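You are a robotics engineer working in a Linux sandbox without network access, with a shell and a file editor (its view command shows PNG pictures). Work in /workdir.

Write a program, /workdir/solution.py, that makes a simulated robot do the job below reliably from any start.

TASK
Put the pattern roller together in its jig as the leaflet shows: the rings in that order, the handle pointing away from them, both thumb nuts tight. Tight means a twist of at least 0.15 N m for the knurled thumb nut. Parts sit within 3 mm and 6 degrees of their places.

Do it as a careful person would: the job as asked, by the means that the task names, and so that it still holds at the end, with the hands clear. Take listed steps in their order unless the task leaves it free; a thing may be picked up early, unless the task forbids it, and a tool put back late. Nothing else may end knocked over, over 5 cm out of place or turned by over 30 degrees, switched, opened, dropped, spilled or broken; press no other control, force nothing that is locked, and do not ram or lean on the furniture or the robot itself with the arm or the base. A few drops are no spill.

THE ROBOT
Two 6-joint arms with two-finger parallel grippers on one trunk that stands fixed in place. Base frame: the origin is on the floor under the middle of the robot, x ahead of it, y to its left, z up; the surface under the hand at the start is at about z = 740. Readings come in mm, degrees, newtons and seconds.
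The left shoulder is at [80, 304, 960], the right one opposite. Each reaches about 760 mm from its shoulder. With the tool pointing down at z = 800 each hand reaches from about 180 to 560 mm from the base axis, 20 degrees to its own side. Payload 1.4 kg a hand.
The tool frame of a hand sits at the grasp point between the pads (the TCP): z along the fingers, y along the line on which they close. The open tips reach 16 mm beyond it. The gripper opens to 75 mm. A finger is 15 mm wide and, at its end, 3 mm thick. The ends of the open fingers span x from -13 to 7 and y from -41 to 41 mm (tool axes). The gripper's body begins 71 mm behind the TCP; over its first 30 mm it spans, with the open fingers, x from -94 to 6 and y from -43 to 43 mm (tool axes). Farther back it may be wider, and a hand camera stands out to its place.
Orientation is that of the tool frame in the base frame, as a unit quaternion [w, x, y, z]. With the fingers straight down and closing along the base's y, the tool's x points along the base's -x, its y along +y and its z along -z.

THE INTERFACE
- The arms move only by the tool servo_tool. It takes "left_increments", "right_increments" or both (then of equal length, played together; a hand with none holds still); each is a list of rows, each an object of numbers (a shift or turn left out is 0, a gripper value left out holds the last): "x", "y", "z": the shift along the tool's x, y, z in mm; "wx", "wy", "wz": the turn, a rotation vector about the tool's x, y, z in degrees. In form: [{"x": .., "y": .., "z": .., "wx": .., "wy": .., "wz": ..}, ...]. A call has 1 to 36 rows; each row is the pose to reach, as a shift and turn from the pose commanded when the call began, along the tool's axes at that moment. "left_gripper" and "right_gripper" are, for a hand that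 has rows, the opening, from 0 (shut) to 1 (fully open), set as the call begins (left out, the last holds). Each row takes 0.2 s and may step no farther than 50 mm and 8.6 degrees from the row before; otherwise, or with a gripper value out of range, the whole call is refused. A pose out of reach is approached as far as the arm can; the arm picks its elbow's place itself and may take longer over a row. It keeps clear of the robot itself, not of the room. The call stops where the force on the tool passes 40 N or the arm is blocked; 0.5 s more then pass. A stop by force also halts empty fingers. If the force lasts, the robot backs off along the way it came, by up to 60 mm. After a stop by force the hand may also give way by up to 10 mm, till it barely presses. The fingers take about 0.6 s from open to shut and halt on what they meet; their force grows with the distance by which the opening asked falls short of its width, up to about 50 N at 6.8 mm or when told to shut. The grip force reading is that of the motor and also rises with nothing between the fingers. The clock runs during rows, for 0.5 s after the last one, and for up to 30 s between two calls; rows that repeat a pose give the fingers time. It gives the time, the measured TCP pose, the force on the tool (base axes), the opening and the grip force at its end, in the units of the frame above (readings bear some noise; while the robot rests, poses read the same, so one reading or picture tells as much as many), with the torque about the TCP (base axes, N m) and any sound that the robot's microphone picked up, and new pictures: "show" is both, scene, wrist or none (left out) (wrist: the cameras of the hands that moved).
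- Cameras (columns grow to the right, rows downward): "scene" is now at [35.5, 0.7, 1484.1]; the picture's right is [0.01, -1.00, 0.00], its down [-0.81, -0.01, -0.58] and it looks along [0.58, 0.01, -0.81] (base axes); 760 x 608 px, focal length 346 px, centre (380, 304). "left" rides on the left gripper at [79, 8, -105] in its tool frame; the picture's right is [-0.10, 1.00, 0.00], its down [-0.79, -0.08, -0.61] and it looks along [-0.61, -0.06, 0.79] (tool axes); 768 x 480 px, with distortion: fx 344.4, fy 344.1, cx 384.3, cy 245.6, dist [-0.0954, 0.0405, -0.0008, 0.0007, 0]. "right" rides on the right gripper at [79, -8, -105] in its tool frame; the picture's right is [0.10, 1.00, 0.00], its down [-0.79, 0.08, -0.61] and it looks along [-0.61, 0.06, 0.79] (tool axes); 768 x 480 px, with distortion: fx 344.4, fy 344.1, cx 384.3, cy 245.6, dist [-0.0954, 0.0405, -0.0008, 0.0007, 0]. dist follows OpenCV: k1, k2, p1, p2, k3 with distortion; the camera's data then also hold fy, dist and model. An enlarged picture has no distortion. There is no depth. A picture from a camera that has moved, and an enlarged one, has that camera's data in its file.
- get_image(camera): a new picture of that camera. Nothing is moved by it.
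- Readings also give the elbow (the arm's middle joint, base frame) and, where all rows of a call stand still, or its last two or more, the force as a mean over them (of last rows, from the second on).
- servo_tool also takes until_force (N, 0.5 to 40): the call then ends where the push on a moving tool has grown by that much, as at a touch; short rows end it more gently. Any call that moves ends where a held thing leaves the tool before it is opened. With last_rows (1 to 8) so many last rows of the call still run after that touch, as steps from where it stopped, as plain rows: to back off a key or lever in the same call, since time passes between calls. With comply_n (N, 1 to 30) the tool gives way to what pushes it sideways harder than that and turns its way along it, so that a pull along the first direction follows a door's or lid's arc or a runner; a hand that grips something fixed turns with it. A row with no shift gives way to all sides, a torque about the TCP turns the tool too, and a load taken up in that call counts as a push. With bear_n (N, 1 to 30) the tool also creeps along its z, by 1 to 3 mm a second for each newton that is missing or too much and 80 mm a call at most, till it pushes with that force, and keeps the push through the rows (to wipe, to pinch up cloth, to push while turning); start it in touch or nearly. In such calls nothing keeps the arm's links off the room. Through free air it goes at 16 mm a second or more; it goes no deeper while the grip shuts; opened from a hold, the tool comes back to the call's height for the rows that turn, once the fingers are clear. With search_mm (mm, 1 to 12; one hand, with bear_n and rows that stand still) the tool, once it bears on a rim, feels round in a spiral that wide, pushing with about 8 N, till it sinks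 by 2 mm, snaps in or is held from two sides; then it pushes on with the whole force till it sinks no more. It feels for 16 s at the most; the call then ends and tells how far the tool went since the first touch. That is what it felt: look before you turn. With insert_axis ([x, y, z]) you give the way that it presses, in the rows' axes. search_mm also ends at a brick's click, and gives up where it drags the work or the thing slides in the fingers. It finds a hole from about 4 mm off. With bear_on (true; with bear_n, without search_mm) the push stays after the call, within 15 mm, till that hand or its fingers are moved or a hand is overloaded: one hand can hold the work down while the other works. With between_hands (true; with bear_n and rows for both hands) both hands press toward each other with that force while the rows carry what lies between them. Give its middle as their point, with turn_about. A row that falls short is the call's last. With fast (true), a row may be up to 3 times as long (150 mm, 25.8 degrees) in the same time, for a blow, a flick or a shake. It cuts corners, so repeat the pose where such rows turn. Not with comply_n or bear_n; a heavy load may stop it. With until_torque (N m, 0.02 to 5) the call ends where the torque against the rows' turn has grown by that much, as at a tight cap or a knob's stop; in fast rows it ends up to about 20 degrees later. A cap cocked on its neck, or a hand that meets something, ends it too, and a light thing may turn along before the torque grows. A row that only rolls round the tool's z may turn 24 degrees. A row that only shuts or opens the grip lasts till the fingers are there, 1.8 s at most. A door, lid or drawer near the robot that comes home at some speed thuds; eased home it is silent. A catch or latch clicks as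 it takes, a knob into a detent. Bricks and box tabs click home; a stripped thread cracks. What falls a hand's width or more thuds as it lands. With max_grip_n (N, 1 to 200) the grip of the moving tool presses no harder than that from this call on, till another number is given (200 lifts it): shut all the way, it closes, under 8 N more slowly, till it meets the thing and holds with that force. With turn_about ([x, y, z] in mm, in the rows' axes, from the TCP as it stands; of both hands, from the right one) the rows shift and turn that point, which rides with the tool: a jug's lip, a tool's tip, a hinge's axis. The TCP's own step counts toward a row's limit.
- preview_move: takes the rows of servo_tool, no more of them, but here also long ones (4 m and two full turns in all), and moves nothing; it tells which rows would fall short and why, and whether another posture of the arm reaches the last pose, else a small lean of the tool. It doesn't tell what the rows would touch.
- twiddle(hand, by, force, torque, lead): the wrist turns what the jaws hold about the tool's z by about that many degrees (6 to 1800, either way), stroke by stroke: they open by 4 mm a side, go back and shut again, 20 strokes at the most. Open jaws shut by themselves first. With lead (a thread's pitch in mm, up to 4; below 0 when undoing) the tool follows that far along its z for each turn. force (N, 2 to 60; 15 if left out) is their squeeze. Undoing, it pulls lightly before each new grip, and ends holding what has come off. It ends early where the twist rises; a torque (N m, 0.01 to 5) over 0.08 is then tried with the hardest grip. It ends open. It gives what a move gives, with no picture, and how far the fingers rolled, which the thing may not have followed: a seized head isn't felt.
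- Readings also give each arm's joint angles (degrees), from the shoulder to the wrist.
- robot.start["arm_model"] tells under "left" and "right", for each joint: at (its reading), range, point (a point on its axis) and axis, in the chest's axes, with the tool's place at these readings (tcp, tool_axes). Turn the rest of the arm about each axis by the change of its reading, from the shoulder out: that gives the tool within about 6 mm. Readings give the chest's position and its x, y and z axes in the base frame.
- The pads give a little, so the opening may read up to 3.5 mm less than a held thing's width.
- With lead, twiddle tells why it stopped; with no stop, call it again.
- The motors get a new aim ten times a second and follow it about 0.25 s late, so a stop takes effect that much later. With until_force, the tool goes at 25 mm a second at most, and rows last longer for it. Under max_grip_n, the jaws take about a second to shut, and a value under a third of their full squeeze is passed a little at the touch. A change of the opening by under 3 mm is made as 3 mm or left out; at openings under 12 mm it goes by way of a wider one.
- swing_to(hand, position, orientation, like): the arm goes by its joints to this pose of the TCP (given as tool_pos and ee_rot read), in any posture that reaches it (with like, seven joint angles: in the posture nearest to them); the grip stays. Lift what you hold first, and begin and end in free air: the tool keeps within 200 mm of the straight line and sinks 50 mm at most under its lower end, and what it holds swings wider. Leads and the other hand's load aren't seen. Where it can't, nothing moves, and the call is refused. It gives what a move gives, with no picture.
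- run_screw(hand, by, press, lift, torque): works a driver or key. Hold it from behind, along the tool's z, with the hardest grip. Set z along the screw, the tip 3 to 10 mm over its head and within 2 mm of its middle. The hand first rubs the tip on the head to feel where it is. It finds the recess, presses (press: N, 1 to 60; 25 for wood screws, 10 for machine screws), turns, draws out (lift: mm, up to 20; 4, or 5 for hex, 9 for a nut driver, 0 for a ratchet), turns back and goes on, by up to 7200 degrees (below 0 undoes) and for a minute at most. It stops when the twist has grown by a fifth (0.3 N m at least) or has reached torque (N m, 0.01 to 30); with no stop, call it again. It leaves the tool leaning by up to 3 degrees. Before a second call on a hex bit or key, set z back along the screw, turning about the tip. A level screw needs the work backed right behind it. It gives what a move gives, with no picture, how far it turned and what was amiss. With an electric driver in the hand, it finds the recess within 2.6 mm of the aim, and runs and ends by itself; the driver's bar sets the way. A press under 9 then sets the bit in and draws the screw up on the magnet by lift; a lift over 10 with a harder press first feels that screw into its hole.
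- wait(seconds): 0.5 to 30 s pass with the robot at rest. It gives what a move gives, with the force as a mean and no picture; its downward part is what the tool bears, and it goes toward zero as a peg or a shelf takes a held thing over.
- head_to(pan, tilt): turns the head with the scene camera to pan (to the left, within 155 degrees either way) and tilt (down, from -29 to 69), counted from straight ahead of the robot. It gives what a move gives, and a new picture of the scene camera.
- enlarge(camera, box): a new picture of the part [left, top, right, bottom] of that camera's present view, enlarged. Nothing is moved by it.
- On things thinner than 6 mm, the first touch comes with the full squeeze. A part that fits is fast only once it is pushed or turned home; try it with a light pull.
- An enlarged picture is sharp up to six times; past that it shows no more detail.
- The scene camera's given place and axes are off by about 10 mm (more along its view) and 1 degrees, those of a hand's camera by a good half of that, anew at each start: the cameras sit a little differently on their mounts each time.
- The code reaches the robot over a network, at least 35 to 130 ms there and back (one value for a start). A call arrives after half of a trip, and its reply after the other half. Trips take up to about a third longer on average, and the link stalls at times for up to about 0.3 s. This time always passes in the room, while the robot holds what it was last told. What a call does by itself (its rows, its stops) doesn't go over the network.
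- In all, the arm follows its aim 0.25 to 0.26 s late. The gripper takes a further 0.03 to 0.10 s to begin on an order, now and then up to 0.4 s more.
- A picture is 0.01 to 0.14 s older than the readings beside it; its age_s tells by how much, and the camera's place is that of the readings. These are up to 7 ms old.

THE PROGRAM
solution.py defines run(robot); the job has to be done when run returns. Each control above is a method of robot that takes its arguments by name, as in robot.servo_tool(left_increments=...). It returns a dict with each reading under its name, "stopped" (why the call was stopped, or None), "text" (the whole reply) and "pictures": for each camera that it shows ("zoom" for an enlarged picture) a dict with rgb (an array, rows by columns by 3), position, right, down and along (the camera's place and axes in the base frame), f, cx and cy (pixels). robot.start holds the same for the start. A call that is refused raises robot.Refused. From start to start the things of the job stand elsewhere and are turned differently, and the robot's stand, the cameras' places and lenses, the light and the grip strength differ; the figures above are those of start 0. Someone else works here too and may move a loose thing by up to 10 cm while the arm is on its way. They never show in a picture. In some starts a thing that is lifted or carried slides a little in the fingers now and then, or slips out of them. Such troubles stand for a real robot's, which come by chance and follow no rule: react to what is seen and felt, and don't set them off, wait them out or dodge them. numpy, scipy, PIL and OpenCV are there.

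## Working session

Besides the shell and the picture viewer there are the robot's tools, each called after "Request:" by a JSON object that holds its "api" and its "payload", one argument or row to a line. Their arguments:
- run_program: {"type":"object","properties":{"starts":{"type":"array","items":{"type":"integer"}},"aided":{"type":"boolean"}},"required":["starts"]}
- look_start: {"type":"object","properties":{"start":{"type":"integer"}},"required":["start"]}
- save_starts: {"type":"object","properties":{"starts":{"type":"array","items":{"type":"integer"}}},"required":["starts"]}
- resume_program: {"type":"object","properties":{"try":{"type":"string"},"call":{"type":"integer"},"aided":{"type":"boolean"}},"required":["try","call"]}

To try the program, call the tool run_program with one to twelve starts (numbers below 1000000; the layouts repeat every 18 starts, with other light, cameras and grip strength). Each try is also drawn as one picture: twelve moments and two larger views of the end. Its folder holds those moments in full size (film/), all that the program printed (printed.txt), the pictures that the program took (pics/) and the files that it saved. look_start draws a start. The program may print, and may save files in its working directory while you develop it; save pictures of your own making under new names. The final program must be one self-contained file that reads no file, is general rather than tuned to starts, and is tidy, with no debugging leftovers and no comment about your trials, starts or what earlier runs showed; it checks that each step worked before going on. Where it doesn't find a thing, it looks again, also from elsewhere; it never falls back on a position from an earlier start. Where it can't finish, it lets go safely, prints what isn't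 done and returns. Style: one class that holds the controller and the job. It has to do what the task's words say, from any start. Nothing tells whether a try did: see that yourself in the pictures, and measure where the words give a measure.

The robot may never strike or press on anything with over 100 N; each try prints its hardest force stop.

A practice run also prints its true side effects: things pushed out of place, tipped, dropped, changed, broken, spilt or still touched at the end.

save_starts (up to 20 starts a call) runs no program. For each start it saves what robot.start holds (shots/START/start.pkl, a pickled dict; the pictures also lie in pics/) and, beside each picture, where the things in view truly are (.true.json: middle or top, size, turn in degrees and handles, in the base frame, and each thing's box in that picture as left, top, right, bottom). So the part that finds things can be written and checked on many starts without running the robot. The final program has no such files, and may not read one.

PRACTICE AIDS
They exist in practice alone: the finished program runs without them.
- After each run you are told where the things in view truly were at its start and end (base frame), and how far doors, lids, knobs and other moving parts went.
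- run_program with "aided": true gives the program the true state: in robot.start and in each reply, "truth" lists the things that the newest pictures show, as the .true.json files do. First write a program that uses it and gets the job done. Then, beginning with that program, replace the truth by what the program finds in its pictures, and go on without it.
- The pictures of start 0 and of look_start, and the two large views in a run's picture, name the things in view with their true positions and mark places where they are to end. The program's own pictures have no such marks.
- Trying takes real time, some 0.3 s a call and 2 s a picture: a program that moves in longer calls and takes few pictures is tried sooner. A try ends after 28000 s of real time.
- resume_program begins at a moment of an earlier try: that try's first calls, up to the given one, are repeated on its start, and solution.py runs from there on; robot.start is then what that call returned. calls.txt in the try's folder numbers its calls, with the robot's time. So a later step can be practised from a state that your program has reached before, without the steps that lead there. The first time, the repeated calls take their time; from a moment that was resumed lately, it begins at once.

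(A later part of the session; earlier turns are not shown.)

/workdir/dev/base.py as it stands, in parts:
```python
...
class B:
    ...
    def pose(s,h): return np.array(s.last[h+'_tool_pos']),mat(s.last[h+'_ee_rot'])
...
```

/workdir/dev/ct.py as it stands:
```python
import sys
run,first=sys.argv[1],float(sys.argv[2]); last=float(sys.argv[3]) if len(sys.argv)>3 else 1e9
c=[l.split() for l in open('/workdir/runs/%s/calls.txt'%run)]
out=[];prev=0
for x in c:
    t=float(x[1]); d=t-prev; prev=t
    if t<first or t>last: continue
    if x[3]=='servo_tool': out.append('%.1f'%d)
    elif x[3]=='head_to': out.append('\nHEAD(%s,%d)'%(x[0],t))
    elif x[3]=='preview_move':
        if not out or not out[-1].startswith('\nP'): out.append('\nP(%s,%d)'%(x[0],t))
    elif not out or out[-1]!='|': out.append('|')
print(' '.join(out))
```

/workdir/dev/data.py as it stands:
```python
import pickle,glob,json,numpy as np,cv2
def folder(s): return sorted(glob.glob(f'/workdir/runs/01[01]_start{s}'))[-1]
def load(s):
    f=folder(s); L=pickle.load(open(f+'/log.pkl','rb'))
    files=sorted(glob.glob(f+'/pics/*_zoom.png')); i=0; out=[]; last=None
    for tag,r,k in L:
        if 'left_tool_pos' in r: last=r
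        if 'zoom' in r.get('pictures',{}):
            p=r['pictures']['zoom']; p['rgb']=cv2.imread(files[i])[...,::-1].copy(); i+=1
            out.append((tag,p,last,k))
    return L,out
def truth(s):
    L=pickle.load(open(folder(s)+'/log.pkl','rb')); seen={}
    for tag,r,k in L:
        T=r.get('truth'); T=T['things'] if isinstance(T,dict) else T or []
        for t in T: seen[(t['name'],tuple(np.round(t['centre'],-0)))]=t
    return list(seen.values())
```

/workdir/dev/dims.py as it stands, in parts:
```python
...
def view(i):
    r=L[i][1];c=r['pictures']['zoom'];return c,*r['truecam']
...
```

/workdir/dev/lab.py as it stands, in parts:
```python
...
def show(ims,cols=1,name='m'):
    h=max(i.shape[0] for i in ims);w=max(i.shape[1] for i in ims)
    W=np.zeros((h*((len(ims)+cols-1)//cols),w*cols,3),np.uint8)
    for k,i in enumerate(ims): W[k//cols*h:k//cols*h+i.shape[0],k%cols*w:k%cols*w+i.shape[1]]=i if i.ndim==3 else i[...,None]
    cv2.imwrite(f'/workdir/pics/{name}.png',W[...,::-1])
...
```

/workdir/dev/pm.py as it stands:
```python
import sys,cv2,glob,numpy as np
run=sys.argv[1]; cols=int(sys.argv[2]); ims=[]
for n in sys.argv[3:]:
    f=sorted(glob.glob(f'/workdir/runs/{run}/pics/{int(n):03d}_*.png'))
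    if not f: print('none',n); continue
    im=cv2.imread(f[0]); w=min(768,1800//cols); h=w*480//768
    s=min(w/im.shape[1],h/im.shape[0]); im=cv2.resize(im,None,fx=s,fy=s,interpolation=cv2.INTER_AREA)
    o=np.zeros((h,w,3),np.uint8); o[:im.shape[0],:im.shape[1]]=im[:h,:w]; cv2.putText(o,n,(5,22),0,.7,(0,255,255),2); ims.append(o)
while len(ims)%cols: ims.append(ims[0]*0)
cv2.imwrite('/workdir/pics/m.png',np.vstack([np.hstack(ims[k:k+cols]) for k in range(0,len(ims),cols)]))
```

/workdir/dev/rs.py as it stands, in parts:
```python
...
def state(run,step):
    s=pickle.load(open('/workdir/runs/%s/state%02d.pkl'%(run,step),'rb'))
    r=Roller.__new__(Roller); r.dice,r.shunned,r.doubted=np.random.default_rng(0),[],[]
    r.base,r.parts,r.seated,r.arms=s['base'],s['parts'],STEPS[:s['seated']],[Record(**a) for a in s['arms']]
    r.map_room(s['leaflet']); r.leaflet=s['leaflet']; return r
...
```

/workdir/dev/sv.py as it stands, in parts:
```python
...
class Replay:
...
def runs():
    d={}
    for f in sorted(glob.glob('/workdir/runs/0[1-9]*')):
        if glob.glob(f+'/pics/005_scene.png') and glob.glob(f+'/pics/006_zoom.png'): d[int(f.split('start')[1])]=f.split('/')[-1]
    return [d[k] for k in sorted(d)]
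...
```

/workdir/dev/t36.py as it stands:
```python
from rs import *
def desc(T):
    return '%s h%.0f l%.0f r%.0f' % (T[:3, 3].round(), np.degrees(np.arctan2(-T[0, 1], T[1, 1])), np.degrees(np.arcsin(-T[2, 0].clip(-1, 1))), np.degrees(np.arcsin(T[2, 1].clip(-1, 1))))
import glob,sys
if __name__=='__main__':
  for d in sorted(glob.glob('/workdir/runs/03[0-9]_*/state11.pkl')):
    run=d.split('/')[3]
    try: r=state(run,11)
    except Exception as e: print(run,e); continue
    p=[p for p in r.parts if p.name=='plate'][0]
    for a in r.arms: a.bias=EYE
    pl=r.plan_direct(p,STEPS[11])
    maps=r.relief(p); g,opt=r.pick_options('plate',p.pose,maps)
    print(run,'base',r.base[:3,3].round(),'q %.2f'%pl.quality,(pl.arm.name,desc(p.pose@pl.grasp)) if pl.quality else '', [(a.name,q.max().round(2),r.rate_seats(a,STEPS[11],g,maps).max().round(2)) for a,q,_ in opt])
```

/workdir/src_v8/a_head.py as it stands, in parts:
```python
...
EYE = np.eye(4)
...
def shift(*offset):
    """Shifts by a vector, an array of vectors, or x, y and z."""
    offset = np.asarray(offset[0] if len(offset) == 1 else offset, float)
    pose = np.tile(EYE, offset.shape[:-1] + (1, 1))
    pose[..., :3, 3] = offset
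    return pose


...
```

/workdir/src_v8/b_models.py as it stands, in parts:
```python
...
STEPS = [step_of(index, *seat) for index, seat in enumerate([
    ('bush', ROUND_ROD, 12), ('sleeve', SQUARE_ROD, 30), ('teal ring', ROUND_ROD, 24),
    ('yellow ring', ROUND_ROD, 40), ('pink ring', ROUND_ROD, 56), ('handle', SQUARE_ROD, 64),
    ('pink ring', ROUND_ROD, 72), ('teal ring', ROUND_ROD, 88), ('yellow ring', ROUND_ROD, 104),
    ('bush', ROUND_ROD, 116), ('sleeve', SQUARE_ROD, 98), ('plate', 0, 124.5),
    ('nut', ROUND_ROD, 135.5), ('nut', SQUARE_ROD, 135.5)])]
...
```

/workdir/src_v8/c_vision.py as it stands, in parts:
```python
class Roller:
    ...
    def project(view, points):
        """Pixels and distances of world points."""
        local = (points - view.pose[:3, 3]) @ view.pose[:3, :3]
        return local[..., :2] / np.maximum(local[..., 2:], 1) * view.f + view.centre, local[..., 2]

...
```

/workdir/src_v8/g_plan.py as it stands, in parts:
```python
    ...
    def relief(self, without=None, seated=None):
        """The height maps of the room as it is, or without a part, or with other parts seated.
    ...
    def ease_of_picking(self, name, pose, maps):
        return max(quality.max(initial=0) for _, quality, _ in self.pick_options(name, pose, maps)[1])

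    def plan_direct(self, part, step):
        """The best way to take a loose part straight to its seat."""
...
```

View /workdir/pics/m.png

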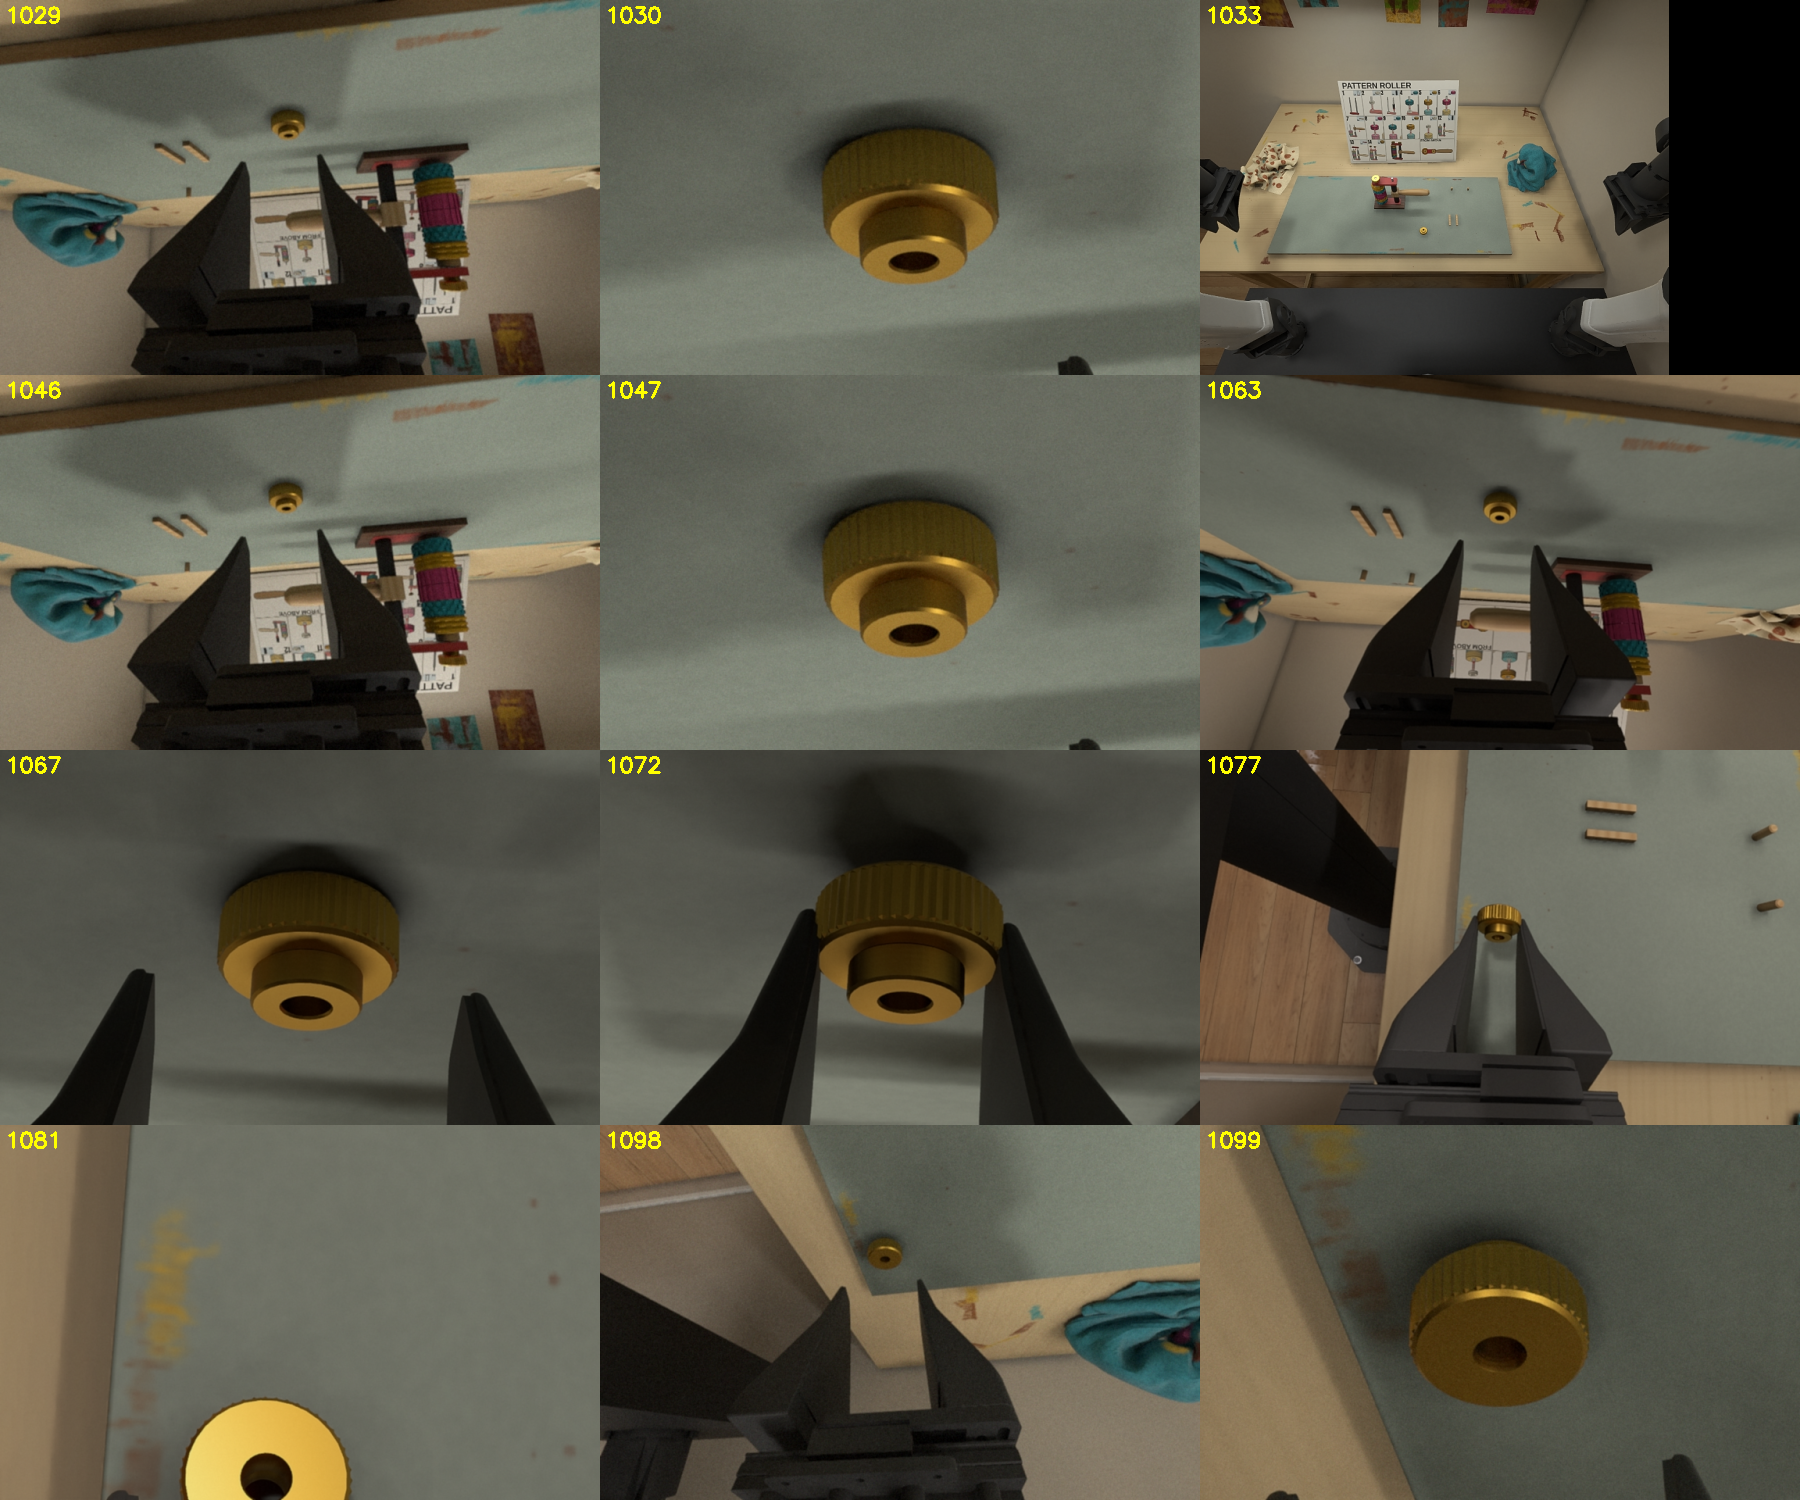

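```bash
cd /workdir && for r in 038_start63 038_start54; do ls runs/$r/pics | grep png | sort -n | grep -B5 -A11 scene | sed 's/_zoom.png//' | tr '\n' ' ' | sed 's/-- /\n/g'; echo; echo; done
```

```text
000_left.png 000_right.png 000_scene.png 005_scene.png 006 007 008 009 010 011 012 013 018 019 023 
067 078 079 083 093 098_scene.png 099 100 101 102 103 104 105 106 112 113 115 124 128_scene.png 129 130 131 132 133 134 135 136 143 144 146 
462 465 467 469 472 475_scene.png 476 477 478 479 480 481 482 483 488 489 491 
672 674 676 681 685 688_scene.png 689 690 691 692 693 694 695 696 702 703 706_scene.png 707 708 709 710 711 712 713 714 719 720 724 

000_left.png 000_right.png 000_scene.png 006_scene.png 007 008 009 010 011 012 013 014 019 020 024 
392 394 398 422 426 429_scene.png 430 431 432 433 434 435 436 437 442 443 445 
498 503 507 509 512 517_scene.png 518 519 520 521 522 523 524 525 530 531 534_scene.png 535 536 537 538 539 540 541 542 547 548 550 
654 656 658 660 663 667_scene.png 668 669 670 671 672 673 674 675 680 681 683 
820 825 826 829 834 840_scene.png 841 842 843 844 845 846 847 848 853 854 857 
1017 1022 1023 1029 1030 1033_scene.png 1034 1035 1036 1037 1038 1039 1040 1041 1046 1047 1050_scene.png 1051 1052 1053 1054 1055 1056 1057 1058 1063 1064 1067 1072 1077 1081 1084_scene.png 1085 1086 1087 1088 1089 1090 1091 1092 1098 1099 1101 
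```

```bash
cd /workdir && python dev/pm.py 038_start63 4 78 79 83 93 112 113 115 124 465 469 472 488 672 676 685 702
```

```text
(no output)
```

View /workdir/pics/m.png

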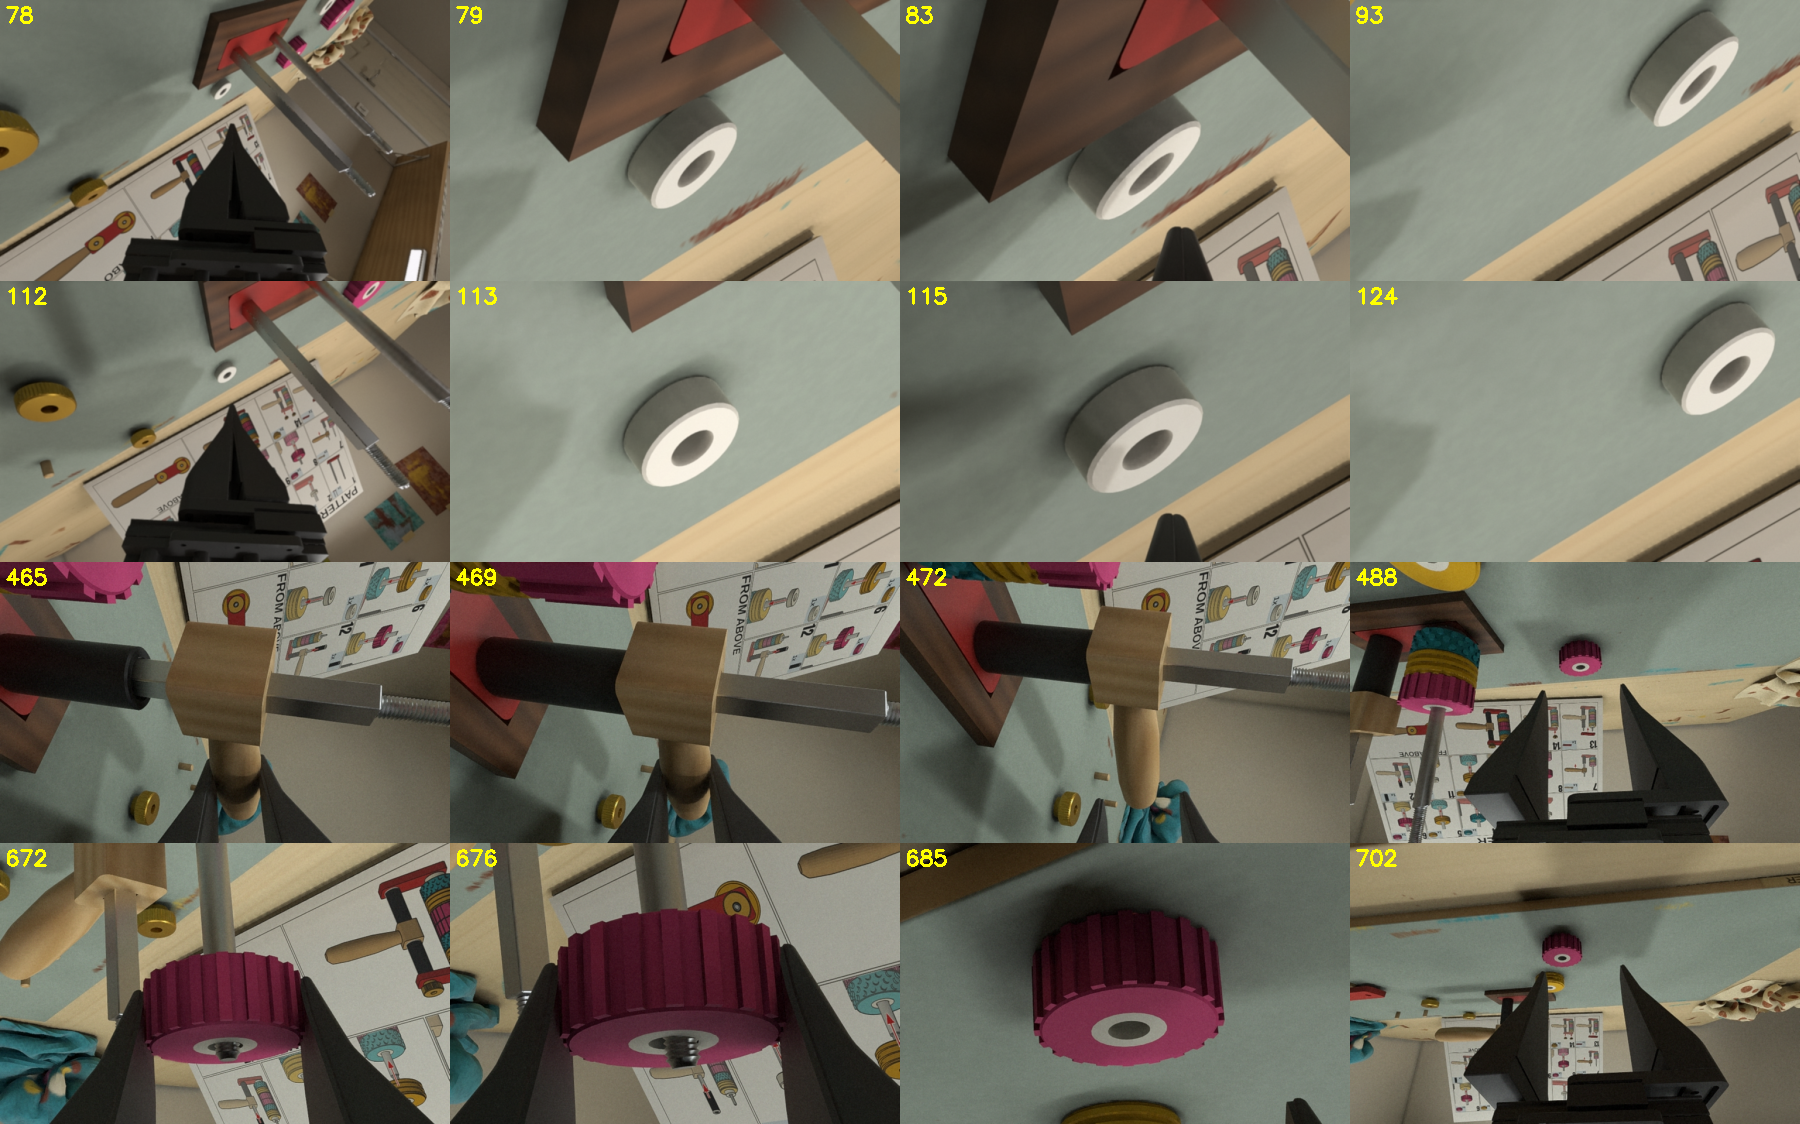

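```bash
cd /workdir && python dev/pm.py 038_start63 4 703 719 720 724 && cp pics/m.png pics/m1.png && python dev/pm.py 038_start54 4 392 398 422 426 509 512 530 531 534 663 667 680 && python -c "
import cv2,numpy as np
cv2.imwrite('/workdir/pics/m.png',np.vstack([cv2.imread('/workdir/pics/m1.png'),cv2.imread('/workdir/pics/m.png')]))"; python dev/ct.py 038_start54 380 690
```

```text
5.4 
P(329,382) | 3.3 1.1 1.0 2.1 | 1.3 
P(337,391) 1.3 
P(344,394) 1.2 
P(351,396) 6.7 
P(353,403) | 1.8 | 1.9 1.0 1.2 | 
P(362,410) 1.3 
P(381,419) 4.9 
P(383,424) | 2.2 1.1 2.0 | 
P(389,430) 3.1 
HEAD(391,435) | 5.4 
P(401,442) 3.0 
P(403,445) | 2.0 | 1.8 1.0 1.3 | 
P(412,453) 6.3 
P(414,459) | 1.4 | 1.1 | 2.4 | 1.7 | 1.3 | 1.2 | 1.2 | 2.0 | 1.5 | 1.7 | 1.1 | 1.8 | 1.6 | 1.7 | 1.7 | 1.5 | 1.0 2.1 | 2.1 
P(453,492) 5.1 
P(455,497) 1.1 | 1.7 1.1 1.0 1.1 | 1.7 1.1 1.0 | 1.7 | 1.4 | 
P(472,512) 2.3 
P(474,515) 2.7 
HEAD(476,519) | 4.6 
P(486,525) 2.8 
P(488,528) | 
P(491,531) 2.8 
HEAD(493,535) | 5.6 
P(503,542) 3.8 
P(505,546) | 1.9 | 1.8 | 1.5 | 1.4 | 
P(516,556) 3.2 
P(518,559) | 1.4 | 2.2 | 1.5 | 1.3 | 2.8 | 2.0 | 1.2 2.0 | 2.2 
P(537,578) 3.5 
P(539,581) 1.0 | 1.8 1.0 1.1 | 1.8 1.0 | 1.6 | 1.3 | 
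P(554,593) 4.3 
P(556,598) | 1.4 | 1.1 | 1.2 | 1.2 | 2.1 | 1.5 | 1.3 | 2.6 | 1.9 | 1.1 2.0 | 1.6 
P(581,621) 2.2 
P(583,623) 1.0 | 1.8 | 1.8 1.0 1.1 1.0 | 1.6 | 1.4 | 
P(598,637) 3.2 
P(600,640) | 1.3 | 2.2 | 1.5 | 1.2 | 1.2 | 2.6 | 1.7 | 1.1 2.0 | 
P(620,660) 3.8 
HEAD(622,665) | 3.7 
P(632,670) 4.3 
P(634,675) | 1.9 | 1.7 1.1 1.0 1.7 1.2 | 
P(645,687) 2.8
```

View /workdir/pics/m.png

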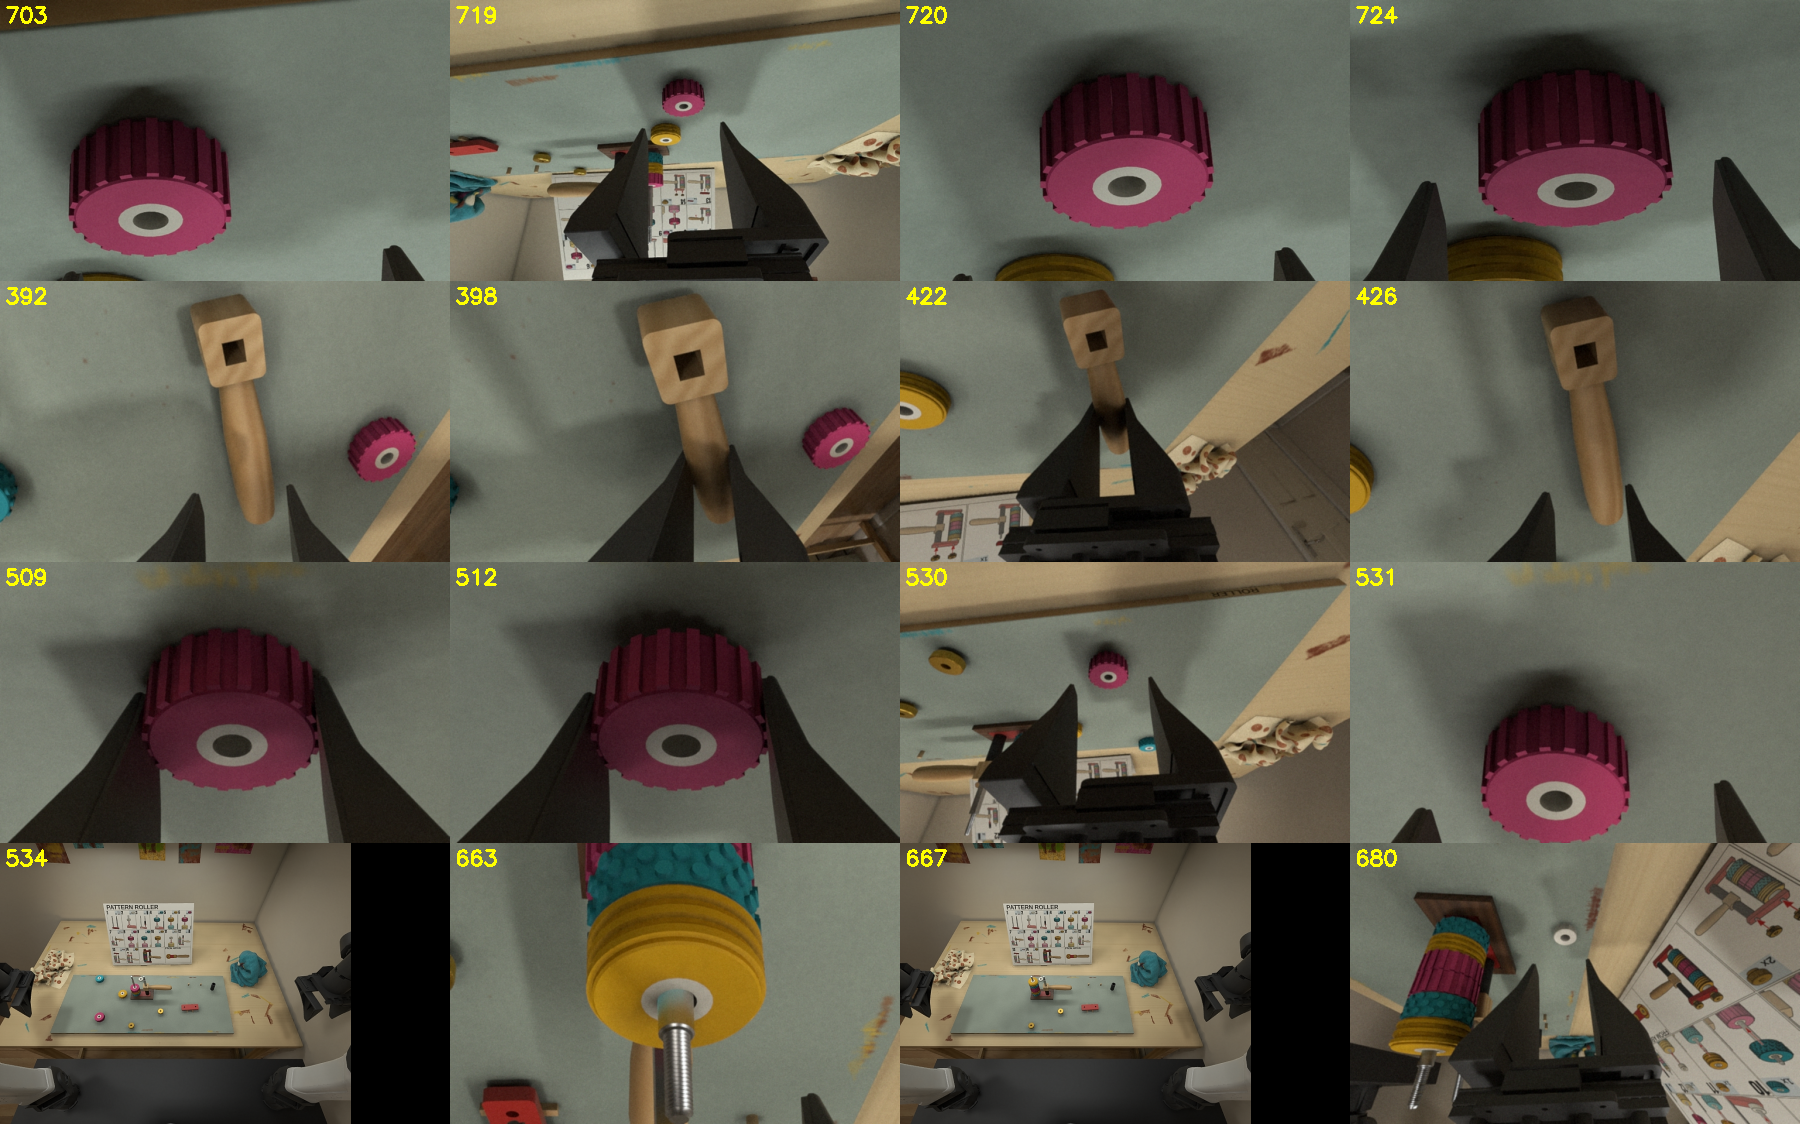

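```bash
cd /workdir && for d in runs/*; do [ -f $d/state00.pkl ] && echo -n "$(basename $d)($(( ${d##*start} % 18 )),$(ls $d/state*.pkl | wc -l)) "; done; echo; cat dev/rs.py; cat dev/t40.py dev/t41.py | head -60
```

```text
013_start5(5,3) 015_start5(5,6) 018_start5(5,3) 020_start5(5,13) 026_start0(0,14) 026_start1(1,8) 026_start14(14,9) 026_start2(2,14) 026_start3(3,14) 026_start4(4,14) 026_start7(7,6) 026_start8(8,14) 026_start9(9,10) 030_start14(14,14) 030_start9(9,10) 035_start37(1,14) 035_start41(5,14) 035_start42(6,14) 035_start43(7,14) 035_start45(9,12) 035_start46(10,14) 035_start47(11,14) 035_start48(12,14) 035_start49(13,14) 035_start51(15,14) 037_start52(16,10) 037_start53(17,14) 
from lab import *
import pickle,json
def state(run,step):
    s=pickle.load(open('/workdir/runs/%s/state%02d.pkl'%(run,step),'rb'))
    r=Roller.__new__(Roller); r.dice,r.shunned,r.doubted=np.random.default_rng(0),[],[]
    r.base,r.parts,r.seated,r.arms=s['base'],s['parts'],STEPS[:s['seated']],[Record(**a) for a in s['arms']]
    r.map_room(s['leaflet']); r.leaflet=s['leaflet']; return r
def picture(r,arm,path):
    j=json.load(open(path+'.json')); j['rgb']=cv2.imread(path+'.png')[...,::-1].copy()
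    v=r.as_view(j); T=v.pose@inv(arm.mount); q=r.solve(arm.side,T)
    v.pose=r.forward(arm,q)@r.mount(arm); return v,q
from sv import *
for run in sys.argv[1:] or runs():
    r,v=scene(run); old=r.identify
    def ident(view,name,pixel,screens):
        sh,P=old(view,name,pixel,screens)
        print('   ',r.ground(view,pixel,8).round(),'%.2f'%sh,'' if P is None else (P[:3,3].round(),'seek %.2f'%r.seek(view,[(KINDS[name].form,P)],1,screens)[0],'col %.2f'%r.colour_share(view,name,P,screens)))
        return sh,P
    r.identify=ident; t=time.time()
    print(run,[(round(s,2),p[:3,3].round()) for s,p in r.detect(v,'handle',1,r.world()[1:])],'%.1fs'%(time.time()-t))
from t36 import *
for run in '035_start41','035_start43':
    r=state(run,13); p=r.parts[0]
    for a in r.arms: a.bias=EYE
    for att,h in (FLIP,7.05),(turn(2,30)@LYING,12.25),(turn(2,120)@LYING,12.25),(turn(2,210)@LYING,12.25):
        p.pose=shift(-60,-100,h)@att; t=time.time(); d=r.plan_direct(p,STEPS[13]); e=r.plan_detour(p,STEPS[13]) if d.quality<.2 else None
        print(run,'direct %.2f'%d.quality,desc(p.pose@d.grasp) if d.quality else '',e and (round(e.quality,2),e.quality and (desc(p.pose@e.grasp),e.spot[:3,2],desc(e.spot@e.grasp))),'%.0fs'%(time.time()-t))
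```

```bash
cd /workdir/dev && cat lab.py | head -20; cat > t42.py <<'E'
from rs import *
import sys,time
for run in sys.argv[1:]:
    r=state(run,0)
    for a in r.arms: a.errors=np.r_[a.errors,0,0,0][:27]; a.bias=EYE
    out=[]
    for p in r.parts:
        last=[s for s in STEPS if s.name==p.name][-1]
        r.seated=[]; now=r.ease_of_picking(p.name,p.pose,r.relief(p))
        r.seated=STEPS[:last.index]; later=r.ease_of_picking(p.name,p.pose,r.relief(p))
        if later<.62: out.append('%s %s now %.2f later %.2f direct %.2f'%(p.name,p.pose[:2,3].round(),now,later,r.plan_direct(p,last).quality))
    print(run,int(run.split('start')[1])%18,'; '.join(out),flush=True)
E
(OMP_NUM_THREADS=1 timeout 560 python t42.py 026_start0 026_start2 026_start3 026_start4 026_start8 030_start14 035_start37 035_start41 035_start42 > /tmp/a.txt 2>&1 &
OMP_NUM_THREADS=1 timeout 560 python t42.py 035_start43 035_start45 035_start46 035_start47 035_start48 035_start49 035_start51 037_start52 037_start53 > /tmp/b.txt 2>&1; wait); cat /tmp/a.txt /tmp/b.txt
```

```text
import sys,glob,importlib,time
sys.path.insert(0,'/workdir/dev')
import numpy as np,cv2
np.set_printoptions(precision=2,suppress=True,linewidth=200)
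src=''.join(open(f).read() for f in sorted(glob.glob('/workdir/src/[a-y]_*.py')))
open('/workdir/dev/core.py','w').write(src)
from core import *
import data
def draw(r,view,things,screens=(),im=None,col=(0,255,0),z=1):
    if im is None: im=cv2.resize(np.clip(view.rgb,0,255).astype(np.uint8),None,fx=z,fy=z,interpolation=cv2.INTER_CUBIC)
    p,a,w=r.outline(view,things,screens)
    for u in r.project(view,p)[0]: cv2.circle(im,tuple((((u+.5)*z-.5)*16).astype(int)),12,col,-1,cv2.LINE_AA,4)
    return im
def show(ims,cols=1,name='m'):
    h=max(i.shape[0] for i in ims);w=max(i.shape[1] for i in ims)
    W=np.zeros((h*((len(ims)+cols-1)//cols),w*cols,3),np.uint8)
    for k,i in enumerate(ims): W[k//cols*h:k//cols*h+i.shape[0],k%cols*w:k%cols*w+i.shape[1]]=i if i.ndim==3 else i[...,None]
    cv2.imwrite(f'/workdir/pics/{name}.png',W[...,::-1])
def campose(p):
    T=np.eye(4);U,_,V=np.linalg.svd(np.array([p['right'],p['down'],p['along']]).T);T[:3,:3]=U@V;T[:3,3]=p['position'];return T
026_start0 0 bush [ 259. -222.] now 0.00 later 0.00 direct 0.00
026_start2 2 
026_start3 3 bush [78. 23.] now 0.25 later 0.19 direct 0.10
026_start4 4 nut [  86. -115.] now 1.00 later 0.56 direct 0.50
026_start8 8 
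030_start14 14 
035_start37 1 
035_start41 5 nut [ 91. -31.] now 0.93 later 0.54 direct 0.50
035_start42 6 
035_start43 7 
035_start45 9 
035_start46 10 
035_start47 11 
035_start48 12 handle [ 119. -346.] now 0.00 later 0.00 direct 0.00
035_start49 13 
035_start51 15 
037_start52 16 
037_start53 17 
```

```bash
cd /workdir/dev && cat sv.py; cat > t43.py <<'E'
from rs import *
r=state('026_start0',0)
for a in r.arms: a.errors=np.r_[a.errors,0,0,0][:27]; a.bias=EYE
p=[q for q in r.parts if q.name=='bush' and q.pose[0,3]>200][0]
for xy in (121,36),(124,36),(118,33),(123,40):
    p.pose=shift(*xy,4)
    r.seated=[]; now=r.ease_of_picking(p.name,p.pose,r.relief(p)); d0=r.plan_direct(p,STEPS[0]).quality
    r.seated=STEPS[:9]; later=r.ease_of_picking(p.name,p.pose,r.relief(p))
    print(xy,'now %.2f direct %.2f later %.2f direct %.2f'%(now,d0,later,r.plan_direct(p,STEPS[9]).quality))
E
python t43.py
```

```text
from t36 import *
def load(path):
    j=json.load(open(path[:-4]+'.json')); j['rgb']=cv2.imread(path)[...,::-1].copy(); return j
class Replay:
    def __init__(s,run,n=0):
        fs=sorted(glob.glob('/workdir/runs/%s/pics/*.png'%run),key=lambda f:int(f.split('/')[-1].split('_')[0]))
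        ks=[k for k,f in enumerate(fs[:-1]) if 'scene' in f and 'zoom' in fs[k+1]]
        s.count=len(ks); s.fs=fs[ks[n]:]
    def head_to(s,**k): return {'pictures':{'scene':load(s.fs.pop(0))}}
    def enlarge(s,**k): return {'pictures':{'zoom':load(s.fs.pop(0))}}
def scene(run,n=0):
    r=Roller.__new__(Roller); r.robot=Replay(run,n); r.dice,r.shunned,r.doubted,r.parts,r.seated=np.random.default_rng(0),[],[],[],[]
    v=r.scene_view(0,55); B=r.find_board(v); v.pose=inv(B)@v.pose; v.rgb*=r.white_gain(v); r.base=inv(B); return r,v
def runs():
    d={}
    for f in sorted(glob.glob('/workdir/runs/0[1-9]*')):
        if glob.glob(f+'/pics/005_scene.png') and glob.glob(f+'/pics/006_zoom.png'): d[int(f.split('start')[1])]=f.split('/')[-1]
    return [d[k] for k in sorted(d)]
if __name__=='__main__':
    ims=[]
    for run in '035_start45','030_start9','035_start37':
        r,v=scene(run)
        x, y = np.mgrid[-215:235:2, -590:591:2]
        px=r.project(v, np.dstack([x, y, np.full(x.shape, 8.)]))[0]
        top=r.sample(v.rgb,px); w=r.coloured(top,'wood')
        g=np.uint8(np.log(top+8).mean(2)*40); odd=abs(g.astype(int)-cv2.medianBlur(g,41))>4
        ims+=[top.clip(0,255).astype(np.uint8)[::-1,::-1],np.uint8(w*100+(w&odd)*150)[::-1,::-1]]
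    show(ims,2)
(121, 36) now 1.00 direct 0.88 later 1.00 direct 0.89
(124, 36) now 1.00 direct 0.88 later 1.00 direct 0.89
(118, 33) now 1.00 direct 0.88 later 1.00 direct 0.89
(123, 40) now 1.00 direct 0.88 later 1.00 direct 0.89
```

```bash
cd /workdir/dev && cat > t44.py <<'E'
from sv import *
def survey(run,n,done,verbose=('bush','nut')):
    r=Roller.__new__(Roller); r.robot=Replay(run,n); r.dice,r.shunned,r.doubted,r.parts,r.seated=np.random.default_rng(0),[],[],[],STEPS[:done]
    r.arms=[]; old=r.identify
    def ident(view,name,pixel,screens):
        sh,P=old(view,name,pixel,screens); r.view=view
        if name in verbose and sh>.45: print('     ',name,'%.2f'%sh,P[:3,3].round(),'up %.2f'%P[2,2])
        return sh,P
    r.identify=ident; print(run,n,done); r.survey(STEPS[done] if n else None); return r
if __name__=='__main__':
    ims=[]
    for n,done in enumerate([0,5,6,6,9,12,13,13,13]):
        r=survey('038_start54',n,done)
        u=r.project(r.view,np.array([[121,36,4.]]))[0][0].astype(int) if n<5 else r.project(r.view,np.array([[p for p in r.parts if p.name=='nut'][-1].pose[:3,3]]))[0][0].astype(int)
        ims.append(cv2.resize(r.view.rgb[u[1]-40:u[1]+40,u[0]-50:u[0]+50].clip(0,255).astype(np.uint8),None,fx=3,fy=3,interpolation=cv2.INTER_CUBIC))
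    show(ims,5)
E
python t44.py
```

```text
038_start54 0 0
      nut 0.91 [-122.   49.    7.] up 1.00
      nut 0.93 [-56. -70.   7.] up 1.00
      bush 0.65 [ 251. -221.   -1.] up -0.00
      bush 0.87 [-100.  120.    4.] up 1.00
      bush 0.82 [121.  36.   4.] up 1.00
038_start54 1 5
      nut 0.90 [-122.   49.    7.] up 1.00
      nut 0.92 [-56. -70.   7.] up 1.00
      bush 0.64 [ 251. -222.   -1.] up -0.00
      bush 0.83 [121.  36.   4.] up 1.00
038_start54 2 6
      nut 0.90 [-122.   49.    7.] up 1.00
      nut 0.92 [-56. -70.   7.] up 1.00
      bush 0.72 [ 241. -221.   -1.] up -0.00
038_start54 3 6
      nut 0.90 [-122.   49.    7.] up 1.00
      nut 0.92 [-56. -70.   7.] up 1.00
      bush 0.71 [ 241. -221.   -1.] up -0.00
038_start54 4 9
      nut 0.90 [-122.   49.    7.] up 1.00
      nut 0.92 [-56. -70.   7.] up 1.00
      bush 0.65 [ 251. -222.   -1.] up -0.00
      bush 0.84 [121.  36.   4.] up 1.00
038_start54 5 12
      nut 0.89 [-122.   49.    7.] up 1.00
      nut 0.86 [ -76. -101.    7.] up -1.00
038_start54 6 13
      nut 0.86 [ -76. -101.    7.] up -1.00
038_start54 7 13
      nut 0.86 [ -76. -101.    7.] up -1.00
038_start54 8 13
      nut 0.90 [-125. -313.    7.] up 1.00
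```

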